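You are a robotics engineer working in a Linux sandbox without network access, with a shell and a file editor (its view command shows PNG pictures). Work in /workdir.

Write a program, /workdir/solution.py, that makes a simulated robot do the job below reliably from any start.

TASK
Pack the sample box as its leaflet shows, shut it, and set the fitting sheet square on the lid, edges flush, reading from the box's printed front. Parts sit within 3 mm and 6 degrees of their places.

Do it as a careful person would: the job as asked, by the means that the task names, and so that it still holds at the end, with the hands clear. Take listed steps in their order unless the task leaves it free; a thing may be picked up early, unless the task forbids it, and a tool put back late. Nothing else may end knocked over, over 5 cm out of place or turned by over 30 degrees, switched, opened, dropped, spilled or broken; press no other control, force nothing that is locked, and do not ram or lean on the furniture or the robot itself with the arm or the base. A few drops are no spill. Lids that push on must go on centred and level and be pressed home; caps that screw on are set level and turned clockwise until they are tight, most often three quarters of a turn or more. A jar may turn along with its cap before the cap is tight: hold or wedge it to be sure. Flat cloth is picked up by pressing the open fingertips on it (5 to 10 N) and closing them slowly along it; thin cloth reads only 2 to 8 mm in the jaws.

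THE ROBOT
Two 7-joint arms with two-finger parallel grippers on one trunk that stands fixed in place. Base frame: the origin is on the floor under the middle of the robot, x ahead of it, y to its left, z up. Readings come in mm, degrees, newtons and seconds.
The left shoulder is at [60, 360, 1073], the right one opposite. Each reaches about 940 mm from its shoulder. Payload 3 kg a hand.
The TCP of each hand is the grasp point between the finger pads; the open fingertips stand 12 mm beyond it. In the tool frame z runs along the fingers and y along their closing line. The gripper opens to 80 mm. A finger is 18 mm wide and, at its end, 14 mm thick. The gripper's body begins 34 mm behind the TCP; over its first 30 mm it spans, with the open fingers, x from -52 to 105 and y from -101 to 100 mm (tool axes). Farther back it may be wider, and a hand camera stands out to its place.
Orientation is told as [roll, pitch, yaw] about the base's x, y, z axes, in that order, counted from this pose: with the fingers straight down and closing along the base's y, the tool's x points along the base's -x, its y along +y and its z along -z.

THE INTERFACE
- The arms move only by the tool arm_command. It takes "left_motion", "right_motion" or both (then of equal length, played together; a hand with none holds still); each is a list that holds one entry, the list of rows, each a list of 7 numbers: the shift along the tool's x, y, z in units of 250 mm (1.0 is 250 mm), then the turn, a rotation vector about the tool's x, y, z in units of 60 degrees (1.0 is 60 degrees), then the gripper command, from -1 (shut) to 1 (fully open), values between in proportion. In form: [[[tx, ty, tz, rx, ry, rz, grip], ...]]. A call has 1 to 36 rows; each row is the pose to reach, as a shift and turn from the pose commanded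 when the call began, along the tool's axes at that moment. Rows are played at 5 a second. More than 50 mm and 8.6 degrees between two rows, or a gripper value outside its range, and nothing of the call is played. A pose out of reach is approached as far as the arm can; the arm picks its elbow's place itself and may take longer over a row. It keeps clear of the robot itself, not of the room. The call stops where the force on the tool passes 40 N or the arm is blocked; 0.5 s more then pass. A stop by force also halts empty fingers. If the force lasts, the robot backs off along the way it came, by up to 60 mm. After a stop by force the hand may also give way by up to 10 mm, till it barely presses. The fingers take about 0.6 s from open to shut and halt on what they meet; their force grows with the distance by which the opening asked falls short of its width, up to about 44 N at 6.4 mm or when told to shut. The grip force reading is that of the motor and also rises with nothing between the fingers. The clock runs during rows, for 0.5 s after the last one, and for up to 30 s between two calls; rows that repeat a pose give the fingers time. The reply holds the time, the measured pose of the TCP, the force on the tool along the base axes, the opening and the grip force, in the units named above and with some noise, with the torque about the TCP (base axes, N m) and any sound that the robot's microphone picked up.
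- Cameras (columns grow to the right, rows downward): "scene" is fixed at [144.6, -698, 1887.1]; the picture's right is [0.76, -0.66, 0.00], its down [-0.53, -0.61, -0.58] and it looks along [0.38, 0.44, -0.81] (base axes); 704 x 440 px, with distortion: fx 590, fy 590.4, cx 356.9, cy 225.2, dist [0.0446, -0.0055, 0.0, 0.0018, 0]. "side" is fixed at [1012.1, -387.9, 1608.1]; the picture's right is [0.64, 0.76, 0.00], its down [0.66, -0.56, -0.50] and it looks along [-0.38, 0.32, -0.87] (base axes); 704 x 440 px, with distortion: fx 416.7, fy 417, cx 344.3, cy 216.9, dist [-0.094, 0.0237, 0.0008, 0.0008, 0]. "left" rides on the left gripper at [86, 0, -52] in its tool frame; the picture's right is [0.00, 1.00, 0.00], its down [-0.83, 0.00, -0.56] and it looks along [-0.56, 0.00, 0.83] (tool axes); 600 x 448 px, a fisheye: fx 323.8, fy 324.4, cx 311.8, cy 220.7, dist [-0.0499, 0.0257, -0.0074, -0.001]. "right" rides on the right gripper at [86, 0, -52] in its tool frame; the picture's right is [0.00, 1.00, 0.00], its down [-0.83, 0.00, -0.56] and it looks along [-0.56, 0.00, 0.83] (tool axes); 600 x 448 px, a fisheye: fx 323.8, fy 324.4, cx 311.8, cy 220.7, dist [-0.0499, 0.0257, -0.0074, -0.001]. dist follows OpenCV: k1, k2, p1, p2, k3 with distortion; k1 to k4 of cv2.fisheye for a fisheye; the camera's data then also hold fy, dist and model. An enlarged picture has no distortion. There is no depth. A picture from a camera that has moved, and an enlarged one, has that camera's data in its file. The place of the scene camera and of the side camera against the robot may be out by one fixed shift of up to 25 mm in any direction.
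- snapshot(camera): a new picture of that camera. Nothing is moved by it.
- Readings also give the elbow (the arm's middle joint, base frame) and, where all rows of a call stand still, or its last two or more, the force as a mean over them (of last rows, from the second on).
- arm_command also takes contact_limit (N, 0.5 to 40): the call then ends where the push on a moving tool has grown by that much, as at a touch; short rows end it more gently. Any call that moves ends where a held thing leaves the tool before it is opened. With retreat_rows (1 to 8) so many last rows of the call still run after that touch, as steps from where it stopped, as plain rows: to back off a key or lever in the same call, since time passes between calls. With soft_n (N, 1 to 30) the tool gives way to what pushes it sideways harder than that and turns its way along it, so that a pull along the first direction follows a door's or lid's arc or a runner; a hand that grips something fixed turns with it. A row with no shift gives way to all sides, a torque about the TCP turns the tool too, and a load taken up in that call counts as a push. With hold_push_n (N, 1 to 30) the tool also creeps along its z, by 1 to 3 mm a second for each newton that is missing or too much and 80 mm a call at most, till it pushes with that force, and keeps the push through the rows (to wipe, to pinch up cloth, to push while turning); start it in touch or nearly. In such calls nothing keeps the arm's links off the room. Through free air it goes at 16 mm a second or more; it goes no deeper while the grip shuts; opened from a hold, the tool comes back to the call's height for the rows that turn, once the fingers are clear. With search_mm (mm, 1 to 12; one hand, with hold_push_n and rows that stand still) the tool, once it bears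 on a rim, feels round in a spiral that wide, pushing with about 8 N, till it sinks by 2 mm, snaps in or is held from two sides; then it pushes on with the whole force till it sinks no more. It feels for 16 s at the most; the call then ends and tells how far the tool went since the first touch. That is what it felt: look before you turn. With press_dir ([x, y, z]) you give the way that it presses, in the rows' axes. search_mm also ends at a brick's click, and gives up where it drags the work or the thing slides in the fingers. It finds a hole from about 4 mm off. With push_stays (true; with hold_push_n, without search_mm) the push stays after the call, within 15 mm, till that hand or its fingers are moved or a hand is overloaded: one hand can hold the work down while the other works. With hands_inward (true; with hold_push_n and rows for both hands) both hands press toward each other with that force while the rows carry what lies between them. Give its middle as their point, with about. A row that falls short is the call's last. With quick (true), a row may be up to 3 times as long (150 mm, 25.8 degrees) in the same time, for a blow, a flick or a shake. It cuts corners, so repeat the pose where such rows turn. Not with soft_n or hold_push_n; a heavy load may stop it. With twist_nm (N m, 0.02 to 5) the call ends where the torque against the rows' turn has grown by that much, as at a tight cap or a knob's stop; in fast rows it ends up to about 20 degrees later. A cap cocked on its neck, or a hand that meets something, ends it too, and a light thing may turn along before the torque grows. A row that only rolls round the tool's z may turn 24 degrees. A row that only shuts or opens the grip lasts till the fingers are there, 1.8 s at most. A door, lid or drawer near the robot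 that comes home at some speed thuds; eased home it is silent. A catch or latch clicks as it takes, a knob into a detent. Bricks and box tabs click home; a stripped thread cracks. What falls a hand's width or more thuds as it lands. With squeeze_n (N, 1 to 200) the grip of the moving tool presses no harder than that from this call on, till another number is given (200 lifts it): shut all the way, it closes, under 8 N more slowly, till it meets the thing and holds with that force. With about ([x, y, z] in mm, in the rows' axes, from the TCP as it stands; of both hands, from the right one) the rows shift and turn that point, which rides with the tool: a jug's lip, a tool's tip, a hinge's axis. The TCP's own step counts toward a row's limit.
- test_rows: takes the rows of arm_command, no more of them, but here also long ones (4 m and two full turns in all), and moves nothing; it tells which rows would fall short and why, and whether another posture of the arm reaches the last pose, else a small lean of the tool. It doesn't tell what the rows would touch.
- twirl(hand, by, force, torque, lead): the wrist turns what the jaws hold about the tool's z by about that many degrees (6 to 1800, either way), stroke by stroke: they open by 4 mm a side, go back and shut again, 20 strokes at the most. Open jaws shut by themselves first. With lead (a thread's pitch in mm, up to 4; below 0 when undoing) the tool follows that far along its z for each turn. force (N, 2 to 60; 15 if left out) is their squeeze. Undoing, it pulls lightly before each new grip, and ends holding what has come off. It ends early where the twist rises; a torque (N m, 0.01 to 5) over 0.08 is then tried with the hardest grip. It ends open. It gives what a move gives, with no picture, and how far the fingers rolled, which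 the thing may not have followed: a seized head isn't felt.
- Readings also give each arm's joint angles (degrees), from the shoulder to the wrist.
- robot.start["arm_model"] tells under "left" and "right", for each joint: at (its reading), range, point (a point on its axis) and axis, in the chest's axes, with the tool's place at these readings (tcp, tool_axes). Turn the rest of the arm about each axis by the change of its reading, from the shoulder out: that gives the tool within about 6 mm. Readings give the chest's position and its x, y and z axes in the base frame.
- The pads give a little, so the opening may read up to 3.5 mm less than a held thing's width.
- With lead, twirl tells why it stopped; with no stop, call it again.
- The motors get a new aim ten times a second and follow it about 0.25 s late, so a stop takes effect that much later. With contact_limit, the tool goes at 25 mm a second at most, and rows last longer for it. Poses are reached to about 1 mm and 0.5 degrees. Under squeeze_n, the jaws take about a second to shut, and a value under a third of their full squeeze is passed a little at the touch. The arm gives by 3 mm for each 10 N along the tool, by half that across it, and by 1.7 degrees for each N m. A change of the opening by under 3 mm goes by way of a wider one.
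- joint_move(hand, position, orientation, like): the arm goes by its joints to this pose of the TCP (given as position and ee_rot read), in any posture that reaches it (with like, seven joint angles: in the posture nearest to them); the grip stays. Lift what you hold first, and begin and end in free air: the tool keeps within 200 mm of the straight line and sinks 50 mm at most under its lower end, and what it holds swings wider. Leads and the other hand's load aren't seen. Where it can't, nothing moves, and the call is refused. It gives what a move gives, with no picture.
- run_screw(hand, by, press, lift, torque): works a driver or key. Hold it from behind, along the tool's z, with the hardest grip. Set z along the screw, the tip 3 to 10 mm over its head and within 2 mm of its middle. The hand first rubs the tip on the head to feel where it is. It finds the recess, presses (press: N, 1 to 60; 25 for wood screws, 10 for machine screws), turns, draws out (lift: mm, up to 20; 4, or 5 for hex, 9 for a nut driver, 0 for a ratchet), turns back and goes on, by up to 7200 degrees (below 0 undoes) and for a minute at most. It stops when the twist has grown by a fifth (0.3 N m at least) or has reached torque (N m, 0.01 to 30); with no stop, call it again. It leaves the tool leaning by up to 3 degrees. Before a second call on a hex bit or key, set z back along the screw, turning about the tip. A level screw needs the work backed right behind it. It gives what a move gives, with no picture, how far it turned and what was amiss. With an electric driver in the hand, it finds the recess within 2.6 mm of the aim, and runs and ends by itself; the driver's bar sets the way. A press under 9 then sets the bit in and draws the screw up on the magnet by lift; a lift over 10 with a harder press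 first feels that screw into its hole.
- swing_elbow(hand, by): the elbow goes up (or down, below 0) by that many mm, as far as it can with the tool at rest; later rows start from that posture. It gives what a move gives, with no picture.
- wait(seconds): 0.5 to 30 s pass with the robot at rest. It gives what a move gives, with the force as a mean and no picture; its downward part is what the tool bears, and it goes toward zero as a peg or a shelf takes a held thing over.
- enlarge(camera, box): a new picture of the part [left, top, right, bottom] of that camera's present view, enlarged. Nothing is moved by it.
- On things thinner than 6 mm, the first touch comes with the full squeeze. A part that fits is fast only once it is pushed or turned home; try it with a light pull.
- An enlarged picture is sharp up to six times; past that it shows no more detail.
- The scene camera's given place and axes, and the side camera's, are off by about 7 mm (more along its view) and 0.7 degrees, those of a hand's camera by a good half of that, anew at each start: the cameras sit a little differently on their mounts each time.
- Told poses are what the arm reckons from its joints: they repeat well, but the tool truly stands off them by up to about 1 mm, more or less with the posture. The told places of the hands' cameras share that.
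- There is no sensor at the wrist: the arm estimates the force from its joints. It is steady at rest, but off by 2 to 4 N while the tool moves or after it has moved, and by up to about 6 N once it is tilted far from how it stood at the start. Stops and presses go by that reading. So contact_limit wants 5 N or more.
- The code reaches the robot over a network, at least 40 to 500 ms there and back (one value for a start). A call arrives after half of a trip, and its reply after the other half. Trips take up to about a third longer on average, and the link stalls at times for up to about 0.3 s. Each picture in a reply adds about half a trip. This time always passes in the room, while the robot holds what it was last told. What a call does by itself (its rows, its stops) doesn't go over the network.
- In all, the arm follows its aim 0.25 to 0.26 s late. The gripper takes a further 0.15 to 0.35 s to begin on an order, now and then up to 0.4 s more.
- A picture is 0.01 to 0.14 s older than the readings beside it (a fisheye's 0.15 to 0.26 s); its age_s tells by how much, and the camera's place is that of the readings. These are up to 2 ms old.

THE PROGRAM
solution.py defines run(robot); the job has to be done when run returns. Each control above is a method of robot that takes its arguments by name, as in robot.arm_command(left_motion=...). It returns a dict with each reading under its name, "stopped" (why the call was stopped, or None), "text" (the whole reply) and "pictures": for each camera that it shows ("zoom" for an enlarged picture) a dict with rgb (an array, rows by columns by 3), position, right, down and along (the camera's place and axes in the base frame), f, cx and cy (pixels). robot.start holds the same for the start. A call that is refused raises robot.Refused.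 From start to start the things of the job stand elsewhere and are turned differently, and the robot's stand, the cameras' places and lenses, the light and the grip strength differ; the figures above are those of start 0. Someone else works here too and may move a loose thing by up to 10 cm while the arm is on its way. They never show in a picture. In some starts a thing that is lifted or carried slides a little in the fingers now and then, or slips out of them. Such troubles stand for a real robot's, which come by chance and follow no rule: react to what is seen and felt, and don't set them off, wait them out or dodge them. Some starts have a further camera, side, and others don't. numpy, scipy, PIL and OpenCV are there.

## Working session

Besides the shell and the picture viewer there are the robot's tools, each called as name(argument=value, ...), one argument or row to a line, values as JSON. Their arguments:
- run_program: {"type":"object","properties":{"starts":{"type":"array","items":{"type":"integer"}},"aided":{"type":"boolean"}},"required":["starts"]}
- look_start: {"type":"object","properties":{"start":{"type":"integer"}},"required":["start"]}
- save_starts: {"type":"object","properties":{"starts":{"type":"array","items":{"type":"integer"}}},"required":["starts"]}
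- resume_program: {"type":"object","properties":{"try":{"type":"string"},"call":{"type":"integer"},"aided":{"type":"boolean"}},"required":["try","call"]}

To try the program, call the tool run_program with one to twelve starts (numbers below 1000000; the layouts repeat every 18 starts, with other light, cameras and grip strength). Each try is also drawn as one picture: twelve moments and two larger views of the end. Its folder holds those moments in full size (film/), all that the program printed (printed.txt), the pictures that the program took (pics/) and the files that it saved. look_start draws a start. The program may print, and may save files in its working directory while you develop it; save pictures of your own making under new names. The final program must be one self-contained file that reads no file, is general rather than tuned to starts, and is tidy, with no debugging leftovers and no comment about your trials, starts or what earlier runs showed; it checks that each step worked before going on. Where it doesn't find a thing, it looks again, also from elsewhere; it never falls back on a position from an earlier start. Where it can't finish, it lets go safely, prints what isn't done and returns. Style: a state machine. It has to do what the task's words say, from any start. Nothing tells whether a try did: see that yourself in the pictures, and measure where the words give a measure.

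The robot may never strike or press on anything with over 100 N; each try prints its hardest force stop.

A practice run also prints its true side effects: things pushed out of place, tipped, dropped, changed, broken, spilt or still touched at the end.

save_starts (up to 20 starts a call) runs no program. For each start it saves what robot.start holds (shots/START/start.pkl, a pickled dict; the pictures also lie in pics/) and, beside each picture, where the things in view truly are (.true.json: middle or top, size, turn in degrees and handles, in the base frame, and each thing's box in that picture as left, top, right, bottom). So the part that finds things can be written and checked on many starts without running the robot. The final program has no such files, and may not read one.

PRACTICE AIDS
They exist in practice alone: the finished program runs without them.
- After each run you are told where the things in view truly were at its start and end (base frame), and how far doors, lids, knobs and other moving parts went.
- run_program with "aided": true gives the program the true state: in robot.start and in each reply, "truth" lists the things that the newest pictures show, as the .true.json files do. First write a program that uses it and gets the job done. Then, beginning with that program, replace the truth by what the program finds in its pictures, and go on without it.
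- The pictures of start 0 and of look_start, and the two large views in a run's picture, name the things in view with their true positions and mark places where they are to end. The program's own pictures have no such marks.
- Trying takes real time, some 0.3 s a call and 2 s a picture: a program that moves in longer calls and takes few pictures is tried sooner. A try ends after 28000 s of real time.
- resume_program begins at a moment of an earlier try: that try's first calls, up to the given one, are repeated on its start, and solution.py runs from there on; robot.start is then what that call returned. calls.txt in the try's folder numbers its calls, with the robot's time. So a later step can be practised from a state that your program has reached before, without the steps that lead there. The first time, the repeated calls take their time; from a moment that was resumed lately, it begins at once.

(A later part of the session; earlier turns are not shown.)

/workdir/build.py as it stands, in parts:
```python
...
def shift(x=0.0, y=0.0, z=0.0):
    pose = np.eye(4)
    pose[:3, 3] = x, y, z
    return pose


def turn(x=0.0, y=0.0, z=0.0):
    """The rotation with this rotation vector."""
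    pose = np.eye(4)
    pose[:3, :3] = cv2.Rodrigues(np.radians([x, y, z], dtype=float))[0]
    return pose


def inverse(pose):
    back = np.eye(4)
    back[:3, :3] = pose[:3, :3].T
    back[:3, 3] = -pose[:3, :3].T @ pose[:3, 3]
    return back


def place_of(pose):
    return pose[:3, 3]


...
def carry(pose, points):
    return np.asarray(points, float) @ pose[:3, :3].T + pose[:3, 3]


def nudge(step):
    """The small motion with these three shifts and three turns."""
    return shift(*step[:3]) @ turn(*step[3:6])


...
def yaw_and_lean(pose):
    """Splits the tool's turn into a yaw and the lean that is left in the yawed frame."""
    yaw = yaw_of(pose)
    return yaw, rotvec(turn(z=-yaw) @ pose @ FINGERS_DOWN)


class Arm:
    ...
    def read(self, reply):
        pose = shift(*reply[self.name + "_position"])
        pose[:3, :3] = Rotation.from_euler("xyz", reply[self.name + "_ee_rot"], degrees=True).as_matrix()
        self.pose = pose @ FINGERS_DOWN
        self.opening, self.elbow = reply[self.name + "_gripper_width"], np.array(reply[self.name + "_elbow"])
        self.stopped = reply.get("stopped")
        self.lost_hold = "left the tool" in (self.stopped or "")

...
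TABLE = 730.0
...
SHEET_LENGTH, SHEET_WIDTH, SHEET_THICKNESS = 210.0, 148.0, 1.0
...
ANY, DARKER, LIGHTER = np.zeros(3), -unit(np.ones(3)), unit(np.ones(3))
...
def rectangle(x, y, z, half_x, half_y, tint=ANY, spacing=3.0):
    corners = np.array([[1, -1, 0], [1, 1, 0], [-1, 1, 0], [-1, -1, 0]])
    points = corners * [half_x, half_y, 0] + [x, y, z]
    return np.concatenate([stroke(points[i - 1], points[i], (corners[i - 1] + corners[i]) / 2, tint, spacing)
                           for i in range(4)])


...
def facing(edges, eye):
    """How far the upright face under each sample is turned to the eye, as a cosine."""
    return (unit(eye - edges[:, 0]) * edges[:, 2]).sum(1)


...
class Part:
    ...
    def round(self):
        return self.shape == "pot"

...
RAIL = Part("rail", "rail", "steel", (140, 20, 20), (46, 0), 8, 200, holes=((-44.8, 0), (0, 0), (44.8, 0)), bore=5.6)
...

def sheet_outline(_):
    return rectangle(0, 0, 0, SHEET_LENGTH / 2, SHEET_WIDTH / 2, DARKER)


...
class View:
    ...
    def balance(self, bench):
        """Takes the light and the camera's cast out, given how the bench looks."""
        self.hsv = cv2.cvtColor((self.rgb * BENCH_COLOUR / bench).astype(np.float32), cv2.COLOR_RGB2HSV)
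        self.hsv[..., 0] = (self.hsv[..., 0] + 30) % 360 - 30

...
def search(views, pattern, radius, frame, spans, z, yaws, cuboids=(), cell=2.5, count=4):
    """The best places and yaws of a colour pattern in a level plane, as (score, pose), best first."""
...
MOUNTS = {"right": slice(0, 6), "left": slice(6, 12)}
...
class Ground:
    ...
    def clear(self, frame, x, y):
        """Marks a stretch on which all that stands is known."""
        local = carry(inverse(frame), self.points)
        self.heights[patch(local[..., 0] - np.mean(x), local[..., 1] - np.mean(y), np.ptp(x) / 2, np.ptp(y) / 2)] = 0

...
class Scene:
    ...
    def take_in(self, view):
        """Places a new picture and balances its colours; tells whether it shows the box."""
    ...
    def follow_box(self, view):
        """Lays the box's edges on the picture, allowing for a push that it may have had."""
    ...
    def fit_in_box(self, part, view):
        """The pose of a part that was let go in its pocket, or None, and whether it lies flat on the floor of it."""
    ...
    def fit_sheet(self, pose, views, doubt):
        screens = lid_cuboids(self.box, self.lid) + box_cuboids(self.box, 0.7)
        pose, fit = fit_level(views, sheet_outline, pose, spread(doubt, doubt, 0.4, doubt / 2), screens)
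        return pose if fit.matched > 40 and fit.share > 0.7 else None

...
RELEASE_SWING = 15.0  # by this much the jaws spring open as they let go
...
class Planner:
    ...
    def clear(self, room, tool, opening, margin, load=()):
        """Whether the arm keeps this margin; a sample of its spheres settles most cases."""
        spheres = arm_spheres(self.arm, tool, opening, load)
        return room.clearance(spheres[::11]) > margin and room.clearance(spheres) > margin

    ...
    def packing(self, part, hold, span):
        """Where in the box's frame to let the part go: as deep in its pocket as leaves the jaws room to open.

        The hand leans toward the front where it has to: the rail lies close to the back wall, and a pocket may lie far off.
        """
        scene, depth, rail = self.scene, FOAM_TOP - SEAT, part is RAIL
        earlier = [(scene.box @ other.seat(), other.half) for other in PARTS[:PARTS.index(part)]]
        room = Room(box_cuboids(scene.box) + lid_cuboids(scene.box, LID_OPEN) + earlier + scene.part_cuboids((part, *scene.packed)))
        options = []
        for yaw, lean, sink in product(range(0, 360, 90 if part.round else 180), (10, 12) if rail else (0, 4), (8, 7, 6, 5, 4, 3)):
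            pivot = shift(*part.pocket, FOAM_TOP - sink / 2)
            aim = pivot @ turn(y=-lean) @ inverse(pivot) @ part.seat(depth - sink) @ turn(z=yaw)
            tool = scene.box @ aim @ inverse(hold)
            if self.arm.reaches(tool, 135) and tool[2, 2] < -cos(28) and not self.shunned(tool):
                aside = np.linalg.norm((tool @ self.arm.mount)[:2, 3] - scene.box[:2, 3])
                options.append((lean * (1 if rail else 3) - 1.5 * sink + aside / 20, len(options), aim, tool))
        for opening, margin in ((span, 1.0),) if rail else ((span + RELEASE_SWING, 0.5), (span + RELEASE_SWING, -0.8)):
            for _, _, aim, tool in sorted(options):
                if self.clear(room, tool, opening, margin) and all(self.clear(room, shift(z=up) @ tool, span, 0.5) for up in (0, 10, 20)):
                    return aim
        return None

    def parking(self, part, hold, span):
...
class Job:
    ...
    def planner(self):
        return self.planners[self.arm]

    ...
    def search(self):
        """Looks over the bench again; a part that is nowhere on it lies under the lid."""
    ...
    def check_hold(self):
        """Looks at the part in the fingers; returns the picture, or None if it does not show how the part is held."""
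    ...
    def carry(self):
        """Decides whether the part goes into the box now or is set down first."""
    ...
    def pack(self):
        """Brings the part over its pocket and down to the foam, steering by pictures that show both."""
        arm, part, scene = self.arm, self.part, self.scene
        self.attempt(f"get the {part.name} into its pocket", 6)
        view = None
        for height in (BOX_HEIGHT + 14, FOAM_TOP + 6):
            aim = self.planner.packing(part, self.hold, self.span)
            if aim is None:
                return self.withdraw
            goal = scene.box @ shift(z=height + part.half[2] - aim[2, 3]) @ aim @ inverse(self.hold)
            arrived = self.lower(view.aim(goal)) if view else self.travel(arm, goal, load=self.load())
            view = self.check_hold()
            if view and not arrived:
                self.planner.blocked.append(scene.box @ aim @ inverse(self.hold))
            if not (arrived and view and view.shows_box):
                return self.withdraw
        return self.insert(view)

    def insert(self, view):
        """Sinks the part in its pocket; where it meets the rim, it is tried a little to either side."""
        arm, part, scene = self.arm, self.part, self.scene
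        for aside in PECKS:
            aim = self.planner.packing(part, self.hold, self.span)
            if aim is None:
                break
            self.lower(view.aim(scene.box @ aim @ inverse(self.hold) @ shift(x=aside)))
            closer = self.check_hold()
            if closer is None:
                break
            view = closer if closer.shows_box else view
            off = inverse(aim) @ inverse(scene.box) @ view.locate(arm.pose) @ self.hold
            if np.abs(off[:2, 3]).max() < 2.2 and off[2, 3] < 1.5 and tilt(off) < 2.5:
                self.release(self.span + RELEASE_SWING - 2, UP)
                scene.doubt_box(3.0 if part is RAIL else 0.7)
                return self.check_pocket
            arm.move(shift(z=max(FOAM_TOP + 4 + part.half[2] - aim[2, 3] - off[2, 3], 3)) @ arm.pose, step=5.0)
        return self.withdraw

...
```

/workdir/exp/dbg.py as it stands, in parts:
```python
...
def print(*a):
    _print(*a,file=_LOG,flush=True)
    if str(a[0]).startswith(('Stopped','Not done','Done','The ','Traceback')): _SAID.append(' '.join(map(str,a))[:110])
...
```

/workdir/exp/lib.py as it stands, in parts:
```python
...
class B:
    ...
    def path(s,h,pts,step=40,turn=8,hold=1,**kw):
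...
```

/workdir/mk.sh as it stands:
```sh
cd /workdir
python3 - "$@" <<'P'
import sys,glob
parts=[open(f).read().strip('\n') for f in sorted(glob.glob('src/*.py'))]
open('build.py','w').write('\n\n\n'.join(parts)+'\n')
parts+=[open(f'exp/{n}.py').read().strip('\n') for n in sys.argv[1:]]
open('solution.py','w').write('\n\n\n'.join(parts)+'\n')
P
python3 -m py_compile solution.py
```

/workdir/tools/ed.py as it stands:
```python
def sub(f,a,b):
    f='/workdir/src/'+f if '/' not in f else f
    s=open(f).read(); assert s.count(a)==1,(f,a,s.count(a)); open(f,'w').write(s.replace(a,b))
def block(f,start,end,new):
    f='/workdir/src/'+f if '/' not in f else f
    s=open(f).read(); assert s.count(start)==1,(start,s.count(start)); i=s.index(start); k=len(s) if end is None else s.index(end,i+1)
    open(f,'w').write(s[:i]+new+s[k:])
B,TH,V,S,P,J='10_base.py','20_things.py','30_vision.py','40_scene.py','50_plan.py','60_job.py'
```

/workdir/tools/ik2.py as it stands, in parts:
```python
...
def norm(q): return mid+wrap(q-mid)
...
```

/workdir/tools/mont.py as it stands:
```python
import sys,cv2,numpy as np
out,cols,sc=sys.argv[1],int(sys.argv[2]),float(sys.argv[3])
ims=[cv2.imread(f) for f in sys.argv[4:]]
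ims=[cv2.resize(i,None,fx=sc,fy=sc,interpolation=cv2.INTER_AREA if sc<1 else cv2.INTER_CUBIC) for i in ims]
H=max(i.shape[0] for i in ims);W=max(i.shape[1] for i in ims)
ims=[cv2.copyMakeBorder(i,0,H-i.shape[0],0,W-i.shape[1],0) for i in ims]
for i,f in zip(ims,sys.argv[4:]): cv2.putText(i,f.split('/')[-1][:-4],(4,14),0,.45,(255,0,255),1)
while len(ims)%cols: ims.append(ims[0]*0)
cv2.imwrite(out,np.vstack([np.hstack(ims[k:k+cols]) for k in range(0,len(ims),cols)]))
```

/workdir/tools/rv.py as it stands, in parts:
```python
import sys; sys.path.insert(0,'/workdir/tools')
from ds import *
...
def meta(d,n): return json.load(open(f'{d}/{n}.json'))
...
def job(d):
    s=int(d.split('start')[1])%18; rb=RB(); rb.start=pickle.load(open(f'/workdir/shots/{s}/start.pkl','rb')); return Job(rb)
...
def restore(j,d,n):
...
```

```bash
cd /workdir && python3 - <<'E'
import sys; sys.path.insert(0,'/workdir/tools')
from ed import *
sub(TH,'''def sheet_outline(_):
    return rectangle(0, 0, 0, SHEET_LENGTH / 2, SHEET_WIDTH / 2, DARKER)
''','''def sheet_outline(eye):
    top, foot = (rectangle(0, 0, z, SHEET_LENGTH / 2, SHEET_WIDTH / 2, DARKER) for z in (0, -SHEET_THICKNESS))
    return np.concatenate([top[facing(top, eye) <= 0], foot[facing(foot, eye) > 0]])
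''')
E
sh mk.sh dbg; cat > tools/t_bias2.py <<'E'
import sys; sys.path.insert(0,'/workdir/tools')
from rv import *
import re
R=[]
for d in sorted(sum((glob.glob(f'/workdir/runs/{int(r):03d}_start*') for r in sys.argv[1:]),[])):
    j=job(d)
    for l in [l for l in open(d+'/log.txt') if re.match(r'\s+v\d+ sheet \[',l)]:
        n=l.split()[0]; m=meta(d,n); t={x['name']:x for x in m['truth']}
        if 'white sample box' not in t or 'fitting sheet' not in t or m['lid'] or not m['sheet']: continue
        b,s=t['white sample box'],t['fitting sheet']
        box=shift(*b['centre'][:2],TABLE)@turn(z=b['yaw']+90)
        if abs(s['centre'][2]-791)>2 or np.linalg.norm(carry(inverse(box),m['position'])-[-150,185,260])>30: continue
        v,m=restore(j,d,n); sc=j.scene; sc.take_in(v); p=sc.fit_sheet(sc.sheet,[v],6.0)
        if p is None: print('none',d,n); continue
        me=place_of(inverse(sc.box)@p); tr=carry(inverse(box),s['centre'])
        if np.abs(me[:2]).max()<8: R.append([*(tr-me)[:2],me[2]])
R=np.array(R); print(len(R),R.mean(0),R.std(0))
E
python3 tools/t_bias2.py 38 41 45; for s in 72 75 80; do grep -B1 "Packed the rail" runs/045_start$s/log.txt | head -1; grep -A1 " inspect" runs/045_start$s/log.txt | tail -1; done
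```

```text
79 [-0.   -0.22 61.55] [0.45 0.5  0.23]
   v047 pocket True [ 0.38 -0.59 -0.05] [-0.05 -0.01 -0.13]
   v258 pocket True [ 0.77 -1.71  0.05] [ 0.03 -0.03 -0.94]
   v062 pocket True [ 0.33  0.14 -0.06] [-0.08 -0.02  0.17]
   v257 pocket True [ 0.7  -2.19  0.08] [0.04 0.   0.14]
   v047 pocket True [ 0.09 -0.36 -0.03] [-0.02  0.   -0.43]
   v191 pocket True [ 0.8  -1.72  0.03] [ 0.04 -0.02 -0.76]
```

```bash
cd /workdir && cat > tools/t_railmove.py <<'E'
import sys; sys.path.insert(0,'/workdir/tools')
from rv import *
for d in sorted(sum((glob.glob(f'/workdir/runs/{int(r):03d}_start*') for r in sys.argv[1:]),[])):
    j=job(d); out=[]; L=open(d+'/log.txt').read().split('\n')
    for i,l in enumerate(L):
        if l.startswith('Packed'):
            n=[x for x in L[:i] if 'pocket True' in x][-1].split()[0]
            v,m=restore(j,d,n); sc=j.scene; sc.take_in(v); p,ok=sc.fit_in_box(RAIL,v)
            y,lean=yaw_and_lean(inverse(sc.box)@v.tool)
            out.append(f"{l.split()[2][:3]}[y{y:.0f} p{lean[1]:.0f}]:"+('-' if p is None else f'{place_of(inverse(sc.box)@p)[0]-46:.1f}'))
    print(d[-2:],*out)
E
python3 tools/t_railmove.py 45 39
```

```text
10 rai[y90 p0]:0.4 sma[y90 p-16]:0.3 med[y180 p-4]:0.3 lar[y90 p-1]:0.2 whi[y-180 p-7]:0.3 ora[y180 p9]:0.2 yel[y-180 p1]:0.6
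11 rai[y88 p25]:-1.8 sma[y90 p-16]:-1.9 med[y-180 p-0]:-2.0 lar[y91 p-8]:-1.5 whi[y-180 p1]:-1.1 ora[y-180 p0]:-1.0 yel[y-180 p1]:-1.1
72 rai[y90 p0]:0.6 sma[y90 p-0]:0.4 med[y-1 p-16]:0.4 lar[y91 p0]:1.9 whi[y180 p1]:1.8 ora[y180 p1]:2.3 yel[y180 p1]:2.0
73 rai[y90 p-0]:-2.0 sma[y90 p0]:-0.6 med[y90 p-0]:-0.6 lar[y90 p-8]:0.0 whi[y180 p25]:0.1 ora[y180 p-8]:0.1 yel[y-0 p1]:-0.3
74 rai[y89 p-0]:0.6 sma[y90 p-8]:0.3 med[y-0 p-0]:0.3 lar[y90 p-0]:0.4 whi[y180 p1]:0.5 ora[y180 p-1]:0.5 yel[y180 p0]:0.4
75 rai[y90 p0]:-0.1 sma[y90 p-24]:-0.4 med[y90 p1]:2.2 lar[y90 p-7]:2.4 whi[y-180 p1]:2.3 ora[y-180 p-2]:2.5 yel[y180 p1]:2.2
76 rai[y90 p0]:0.6 sma[y90 p-8]:0.4 med[y-0 p0]:0.3 lar[y90 p-23]:0.2 whi[y180 p1]:0.2 ora[y180 p2]:0.4 yel[y-180 p-7]:0.3
77 rai[y89 p0]:0.5 sma[y91 p-16]:0.5 med[y180 p-0]:0.3 lar[y90 p-0]:0.4 whi[y180 p1]:0.4 ora[y-180 p2]:0.8 yel[y180 p1]:0.6
78 rai[y90 p0]:-1.7 sma[y89 p16]:0.0 med[y0 p-16]:0.0 lar[y90 p0]:0.3 whi[y-180 p0]:0.2 ora[y180 p1]:0.4 yel[y180 p1]:0.3
79 rai[y91 p-8]:-1.5 sma[y90 p-8]:-0.4 med[y90 p-0]:-0.2 lar[y90 p-16]:-0.3 whi[y-180 p-14]:-0.2 ora[y-180 p1]:-0.2 yel[y-180 p1]:-0.3
80 rai[y90 p-0]:0.4 sma[y90 p0]:0.2 med[y-0 p-1]:0.3 lar[y91 p0]:1.9 whi[y-180 p0]:2.0 ora[y180 p-1]:2.1 yel[y-180 p1]:2.0
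```

```bash
cd /workdir && python3 - <<'E'
import glob,re,collections
R=collections.defaultdict(list)
for f in sorted(glob.glob('runs/0[2-4][0-9]_start*/log.txt')):
    L=open(f).read().split('\n')
    for i,l in enumerate(L):
        if l.startswith('Packed'):
            h=[x for x in L[max(i-5,0):i] if 'in box' in x]
            if h: R[l[11:]].append(float(re.findall(r'-?\d+\.?\d*',h[-1].split('in box')[1])[2]))
for k,v in R.items(): print(k,len(v),sorted(collections.Counter(round(x) for x in v).items()))
E
grep -c withdraw runs/045_start*/log.txt | tr '\n' ' '; grep -h "STOP\|short\|heard" runs/045_start*/log.txt | cut -c1-110 | sed 's/#[0-9]* //' | cut -c1-60 | sort | uniq -c | sort -rn | head -20
```

```text
rail. 51 [(1, 1), (2, 5), (3, 14), (4, 15), (5, 10), (6, 6)]
small block. 40 [(2, 4), (3, 6), (4, 7), (5, 9), (6, 10), (7, 3), (15, 1)]
medium block. 39 [(3, 1), (4, 1), (5, 10), (6, 18), (7, 9)]
large block. 38 [(1, 5), (2, 4), (3, 7), (4, 11), (5, 4), (6, 7)]
white pot. 34 [(0, 1), (1, 15), (2, 16), (3, 2)]
orange pack. 29 [(0, 1), (1, 7), (2, 12), (3, 3), (4, 2), (5, 2), (9, 1), (16, 1)]
yellow pot. 29 [(1, 1), (2, 5), (3, 3), (4, 17), (5, 1), (7, 1), (16, 1)]
runs/045_start72/log.txt:3 runs/045_start73/log.txt:1 runs/045_start74/log.txt:0 runs/045_start75/log.txt:0 runs/045_start76/log.txt:0 runs/045_start77/log.txt:0 runs/045_start78/log.txt:3 runs/045_start79/log.txt:1 runs/045_start80/log.txt:0      13   STOP in row 8 (left hand): the force on the tool changed b
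      9   heard click
      9   STOP in row 4 (right hand): the force on the tool changed 
      6   STOP in row 9 (left hand): the force on the tool changed b
      3   STOP in row 7 (left hand): the force on the tool changed b
      3   STOP in row 3 (right hand): the force on the tool changed 
      1   short right [99.94 13.29] joints [11.2, 39.9, 15.7, 93.3, 
      1   short right [8.44 0.12] joints [15.4, 64.4, 34.0, 66.9, -2
      1   short right [8.13 0.13] joints [15.4, 64.1, 34.0, 67.5, -2
      1   short right [8.02 0.28] joints [15.2, 63.8, 34.0, 68.3, -2
      1   short right [7.91 0.24] joints [15.2, 64.1, 34.1, 67.7, -2
      1   short right [7.51 0.24] joints [8.9, 36.4, 21.1, 115.0, -2
      1   short right [7.27 0.35] joints [8.4, 37.9, 21.8, 113.6, -2
      1   short right [6.58 0.22] joints [18.7, 29.3, 10.8, 127.0, -
      1   short right [6.52 0.4 ] joints [18.9, 29.3, 10.5, 127.3, -
      1   short right [6.05 0.38] joints [10.4, 61.6, 30.2, 74.6, -4
      1   short right [5.29 0.14] joints [10.7, 62.0, 30.4, 73.6, -4
      1   short right [40.18  0.46] joints [-14.0, 32.8, 32.1, 118.9
      1   short right [4.83 0.3 ] joints [26.9, 31.2, 5.5, 122.7, -1
      1   short right [4.64 0.14] joints [26.6, 31.1, 5.9, 122.7, -9
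```

```bash
cd /workdir && python3 - <<'E'
import sys; sys.path.insert(0,'/workdir/tools')
from ed import *
sub(P,'''        for opening, margin in ((span, 1.0),) if rail else ((span + RELEASE_SWING, 0.5), (span + RELEASE_SWING, -0.8)):
            for _, _, aim, tool in sorted(options):
                if self.clear(room, tool, opening, margin) and all(self.clear(room, shift(z=up) @ tool, span, 0.5) for up in (0, 10, 20)):
                    return aim
        return None
''','''        opening, margins = (span, [1.0]) if rail else (span + RELEASE_SWING, [2.5, 1.5, 0.5, -0.8])
        for margin, (_, _, aim, tool) in product(margins, sorted(options)):
            if self.clear(room, tool, opening, margin) and all(self.clear(room, shift(z=up) @ tool, span, 0.5) for up in (0, 10, 20)):
                return aim
        return None
''')
E
for s in 72 73 78 79; do echo == $s; grep -B7 -A1 " withdraw" runs/045_start$s/log.txt | grep -v "no box" | cut -c1-165 | sed 's/  */ /g' | head -34; done; grep -B2 -A2 "99.94\|40.18" runs/045_start*/log.txt | cut -c1-170
```

```text
== 72
 grip 48.6
 v195 held w 48.6 d [0.01 0.23 0.25] [-0.11 0.34 0.06] 
#195 t=360 pack orange pack r
 v197 held w 48.6 d [-0.12 0.05 -0.14] [-0.04 0.68 -0. ] in box [-0.85 2.01 48.73] [ -0.87 1.07 179.88]
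 v200 held w 48.6 d [ 0. -0.01 -0. ] [-0.03 0.11 0.03] 
#200 t=372 withdraw 
 v202 held w 48.6 d [-0.01 -0.05 -0.02] [-0.01 0.09 -0. ] in box [ 0.97 -0.04 63.69] [ -0.09 -0.27 -179.78]
#202 t=375 pack orange pack r
 v204 held w 48.6 d [ 0.09 0.04 -0.07] [ 0.01 0.19 -0.02] in box [-0.16 0.22 48.17] [ 0.17 0.2 179.66]
 v207 held w 48.6 d [-0.08 -0.01 0.09] [ 0.02 -0.06 0.01] 
#207 t=381 withdraw 
 v209 held w 48.6 d [-0.03 -0.02 -0.01] [ 0.01 -0.06 -0.01] in box [ 0.73 1.23 63.84] [ 0.19 0.7 -179.87]
#209 t=383 pack orange pack r
 v211 held w 48.6 d [ 0.1 0.04 -0.06] [-0.01 0.01 -0. ] in box [ 0.21 -0.51 47.7 ] [ 0.07 0.08 179.66]
 v214 held w 48.6 d [-0.04 0.01 0.06] [ 0.04 -0.08 0.01] 
#214 t=389 withdraw 
 v216 held w 48.6 d [ 0.31 -0.07 0.45] [-0.26 -2.96 0.07] in box [-0.07 1.23 63.87] [ 0.23 4.54 -179.9 ]
== 73
 grip 43.7
 v122 held w 43.7 d [-0.74 -0.26 0.03] [ 0.12 0.28 -0.07] 
#122 t=225 pack large block r
 v124 held w 43.5 d [ 2.03 -0.04 6.05] [-0.1 2.84 0.1 ] in box [ 0.9 -0.85 41.3 ] [ 0.32 2.93 -0.16]
 v127 held w 43.5 d [ 0.13 0.06 -0.08] [ 0.02 -0.64 -0.03] in box [ 0.01 -0.18 14.62] [ 0.19 -0.66 0.16]
 v130 held w 43.5 d [-1.12 0. 1.04] [0.01 7.67 0.05] in box [-1.6 0.77 5.52] [-0.22 7.63 0.13]
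#131 t=242 withdraw 
 v133 held w 43.5 d [-0.43 0.01 0.11] [-0.05 0.52 0.04] in box [-2.38 0.1 64.46] [-0.08 8.51 0.04]
== 78
#27 t=65 close_on 136 [ 0. 24. -0.] jaws 36.0 out [0. 0. 1.]
 grip 19.9
 v035 held w 19.9 d [ 0.82 0.36 -0.13] [ 0.01 -0.14 -0.09] 
#35 t=77 pack rail r
 #36 STOP in row 16 (right hand): the held thing left the tool; the commanded
 #36 short right [99.94 13.29] joints [11.2, 39.9, 15.7, 93.3, -44.3, 54.8, -49.0] F [1.1, 0.0, -1.7] w 0.0
#36 t=81 withdraw 
#36 t=81 dropped 
--
 grip 48.6
 v276 held w 48.6 d [-0.31 0.03 0.55] [ 0.06 0.4 -0. ] 
#276 t=500 pack orange pack r
 v278 held w 48.6 d [-0.05 0.09 0.38] [-0. -0.98 -0.03] in box [ 0.89 0.81 47.91] [ 0.12 1.51 -179.82]
 v281 held w 48.6 d [-0.18 0.04 0.25] [ 0.01 -0.04 -0.03] 
#281 t=513 withdraw 
 v283 held w 48.6 d [-0.06 -0.03 0.05] [-0.03 -0.34 0.01] in box [-0.71 1.07 64.46] [ -0.22 0.9 -179.8 ]
#283 t=515 pack orange pack r
 v285 held w 48.6 d [ 0.02 0.01 -0.04] [-0.04 -0.04 -0.02] in box [ 0.44 -0.27 47.83] [ 0.05 0.23 -179.75]
 v288 held w 48.6 d [ 0.39 0.02 -0.36] [ 0.05 -0.51 -0.04] 
#288 t=522 withdraw 
 v290 held w 48.6 d [-0.17 -0.03 0.24] [-0.04 0.29 0.02] in box [-1.37 0.29 64.17] [ -0.06 -0.61 179.77]
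== 79
#60 t=127 close_on 89 [-0. 0. -0.] jaws 42.0 out [0. 0. 1.]
 grip 25.3
 v068 held w 25.3 d [-0.03 -0.19 -0.17] [ 0.03 -0.08 -0.02] 
#68 t=140 pack small block r
 #69 STOP in row 11 (right hand): the held thing left the tool; the commanded
 #69 short right [40.18 0.46] joints [-14.0, 32.8, 32.1, 118.9, -29.6, 36.3, -52.5] F [-2.1, -2.9, -1.3] w 0.0
#69 t=144 withdraw 
#69 t=144 dropped 
runs/045_start78/log.txt-#35 t=77 pack rail r
runs/045_start78/log.txt-  #36 STOP in row 16 (right hand): the held thing left the tool; the commanded
runs/045_start78/log.txt:  #36 short right [99.94 13.29] joints [11.2, 39.9, 15.7, 93.3, -44.3, 54.8, -49.0] F [1.1, 0.0, -1.7] w 0.0
runs/045_start78/log.txt-#36 t=81 withdraw 
runs/045_start78/log.txt-#36 t=81 dropped 
--
runs/045_start79/log.txt-#68 t=140 pack small block r
runs/045_start79/log.txt-  #69 STOP in row 11 (right hand): the held thing left the tool; the commanded
runs/045_start79/log.txt:  #69 short right [40.18  0.46] joints [-14.0, 32.8, 32.1, 118.9, -29.6, 36.3, -52.5] F [-2.1, -2.9, -1.3] w 0.0
runs/045_start79/log.txt-#69 t=144 withdraw 
runs/045_start79/log.txt-#69 t=144 dropped 
```

```bash
cd /workdir && cat > tools/t_packview.py <<'E'
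import sys; sys.path.insert(0,'/workdir/tools')
from rv import *
import build,re
_al=build.align; F=[]
def al(*a,**k):
    r=_al(*a,**k); F.append(r); return r
build.align=al
for d in sorted(sum((glob.glob(f'/workdir/runs/{int(r):03d}_start*') for r in sys.argv[1:]),[])):
    j=job(d); out=[]; L=open(d+'/log.txt').read().split('\n')
    for i,l in enumerate(L):
        if re.search(r' pack (orange|yellow|white)',l):
            for n in [x.split()[0] for x in L[i+1:i+6] if ' held w' in x][:2]:
                v,m=restore(j,d,n); sc=j.scene
                v.mount=v.mount@nudge(sc.state[MOUNTS[v.hand]]); v.pose=v.tool@v.mount; v.balance(sc.bench.get(v.hand))
                v.blinds.append((v.tool@j.hold,j.part.half+2))
                F.clear(); ok=sc.follow_box(v); f=F[0]
                out.append(f"{l.split()[3][0]}{'' if ok else '!'+n+' '}{f.matched}/{f.samples}")
    print(d[-2:],*out)
E
python3 tools/t_packview.py 45; rm -f /tmp/a.png; python3 tools/mont.py /tmp/a.png 2 1 runs/045_start72/v197.png runs/045_start72/v200.png
```

```text
72 w139/163 w99/119 o126/146 o!v200 42/83 o130/145 o!v207 45/83 o120/145 o!v214 45/85 o128/151 o56/86 y86/91 y51/51
73 w208/218 w130/152 o134/146 o53/78 y85/94 y61/65
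74 w139/164 w97/122 o136/152 o69/93 y85/97 y51/53
75 w137/163 w103/123 o137/155 o64/91 y85/95 y49/49
76 w147/167 w103/118 o140/153 o66/91 y83/92 y48/48
77 w141/167 w99/124 o137/157 o63/95 y88/95 y49/51
78 w131/165 w100/124 o135/153 o!v281 47/89 o137/156 o!v288 47/89 o141/157 o51/91 y74/86 y48/48
79 w129/159 w77/108 o123/137 o70/96 y88/101 y53/56
80 w133/168 w103/124 o133/158 o67/97 y81/102 y55/57
```

View /tmp/a.png

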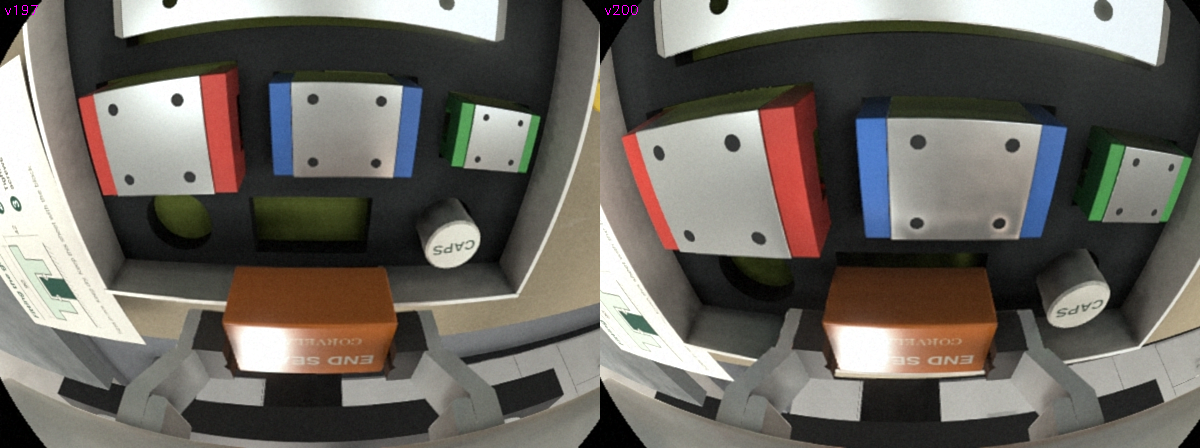

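```bash
cd /workdir && python3 - <<'E'
import sys; sys.path.insert(0,'/workdir/tools')
from ed import *
sub(J,'''            view = self.check_hold()
            if view and not arrived:
                self.planner.blocked.append(scene.box @ aim @ inverse(self.hold))
            if not (arrived and view and view.shows_box):
                return self.withdraw
''','''            closer = self.check_hold()
            if closer and not arrived:
                self.planner.blocked.append(scene.box @ aim @ inverse(self.hold))
            view = closer if closer and closer.shows_box else view
            if not (arrived and closer and view) or scene.astray:
                return self.withdraw
''')
E
sh mk.sh dbg; grep -A14 "#131 t=242" runs/045_start73/log.txt | cut -c1-150 | sed 's/  */ /g'
```

```text
#131 t=242 withdraw 
 v133 held w 43.5 d [-0.43 0.01 0.11] [-0.05 0.52 0.04] in box [-2.38 0.1 64.46] [-0.08 8.51 0.04]
#133 t=244 set_aside large block r
 parking [-150. 90. 13.18] [0. 0. 0.08] (np.float64(-9.448336850721136), array([ -0.04, -31.67, -0. ]))
 v136 held w 43.5 d [ 0.14 -0.06 0.06] [-0.11 0.16 0.04] in box [ 34.01 151.23 13.33] [ 3.08 2.48 -90.2 ]
#141 t=258 pick large block r
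 elbow [70.3, 51.1, -22.3, 88.3, -23.1, 32.1, 85.6]
#145 t=263 close_on -10 [-0. -8. -0.] jaws 60.0 out [0. 0. 1.]
 grip 43.7
 v153 held w 43.7 d [-0.21 -0.19 0.1 ] [-0.15 -0.26 0.08] in box [ 31.66 148.28 10.81] [ 0.16 -0.3 -89.92]
#153 t=276 pack large block r
 v155 held w 43.7 d [0.04 0.01 0.02] [-0.04 -0.1 0.01] in box [-1.29 0.58 48.31] [-0.12 0.03 -0.48]
 v158 held w 43.7 d [-0.09 0. 0.01] [-0.01 0.08 -0.02] in box [-0.55 0.39 15.36] [-0.12 0.11 0.03]
 v161 held w 43.7 d [ 0.06 -0. -0.01] [-0.02 0.03 0.01] in box [-0.6 -0.4 4.38] [-0.05 0.17 0. ]
 v165 pocket True [-0.78 -0.62 -0.07] [ 0.01 0.08 -0. ]
```

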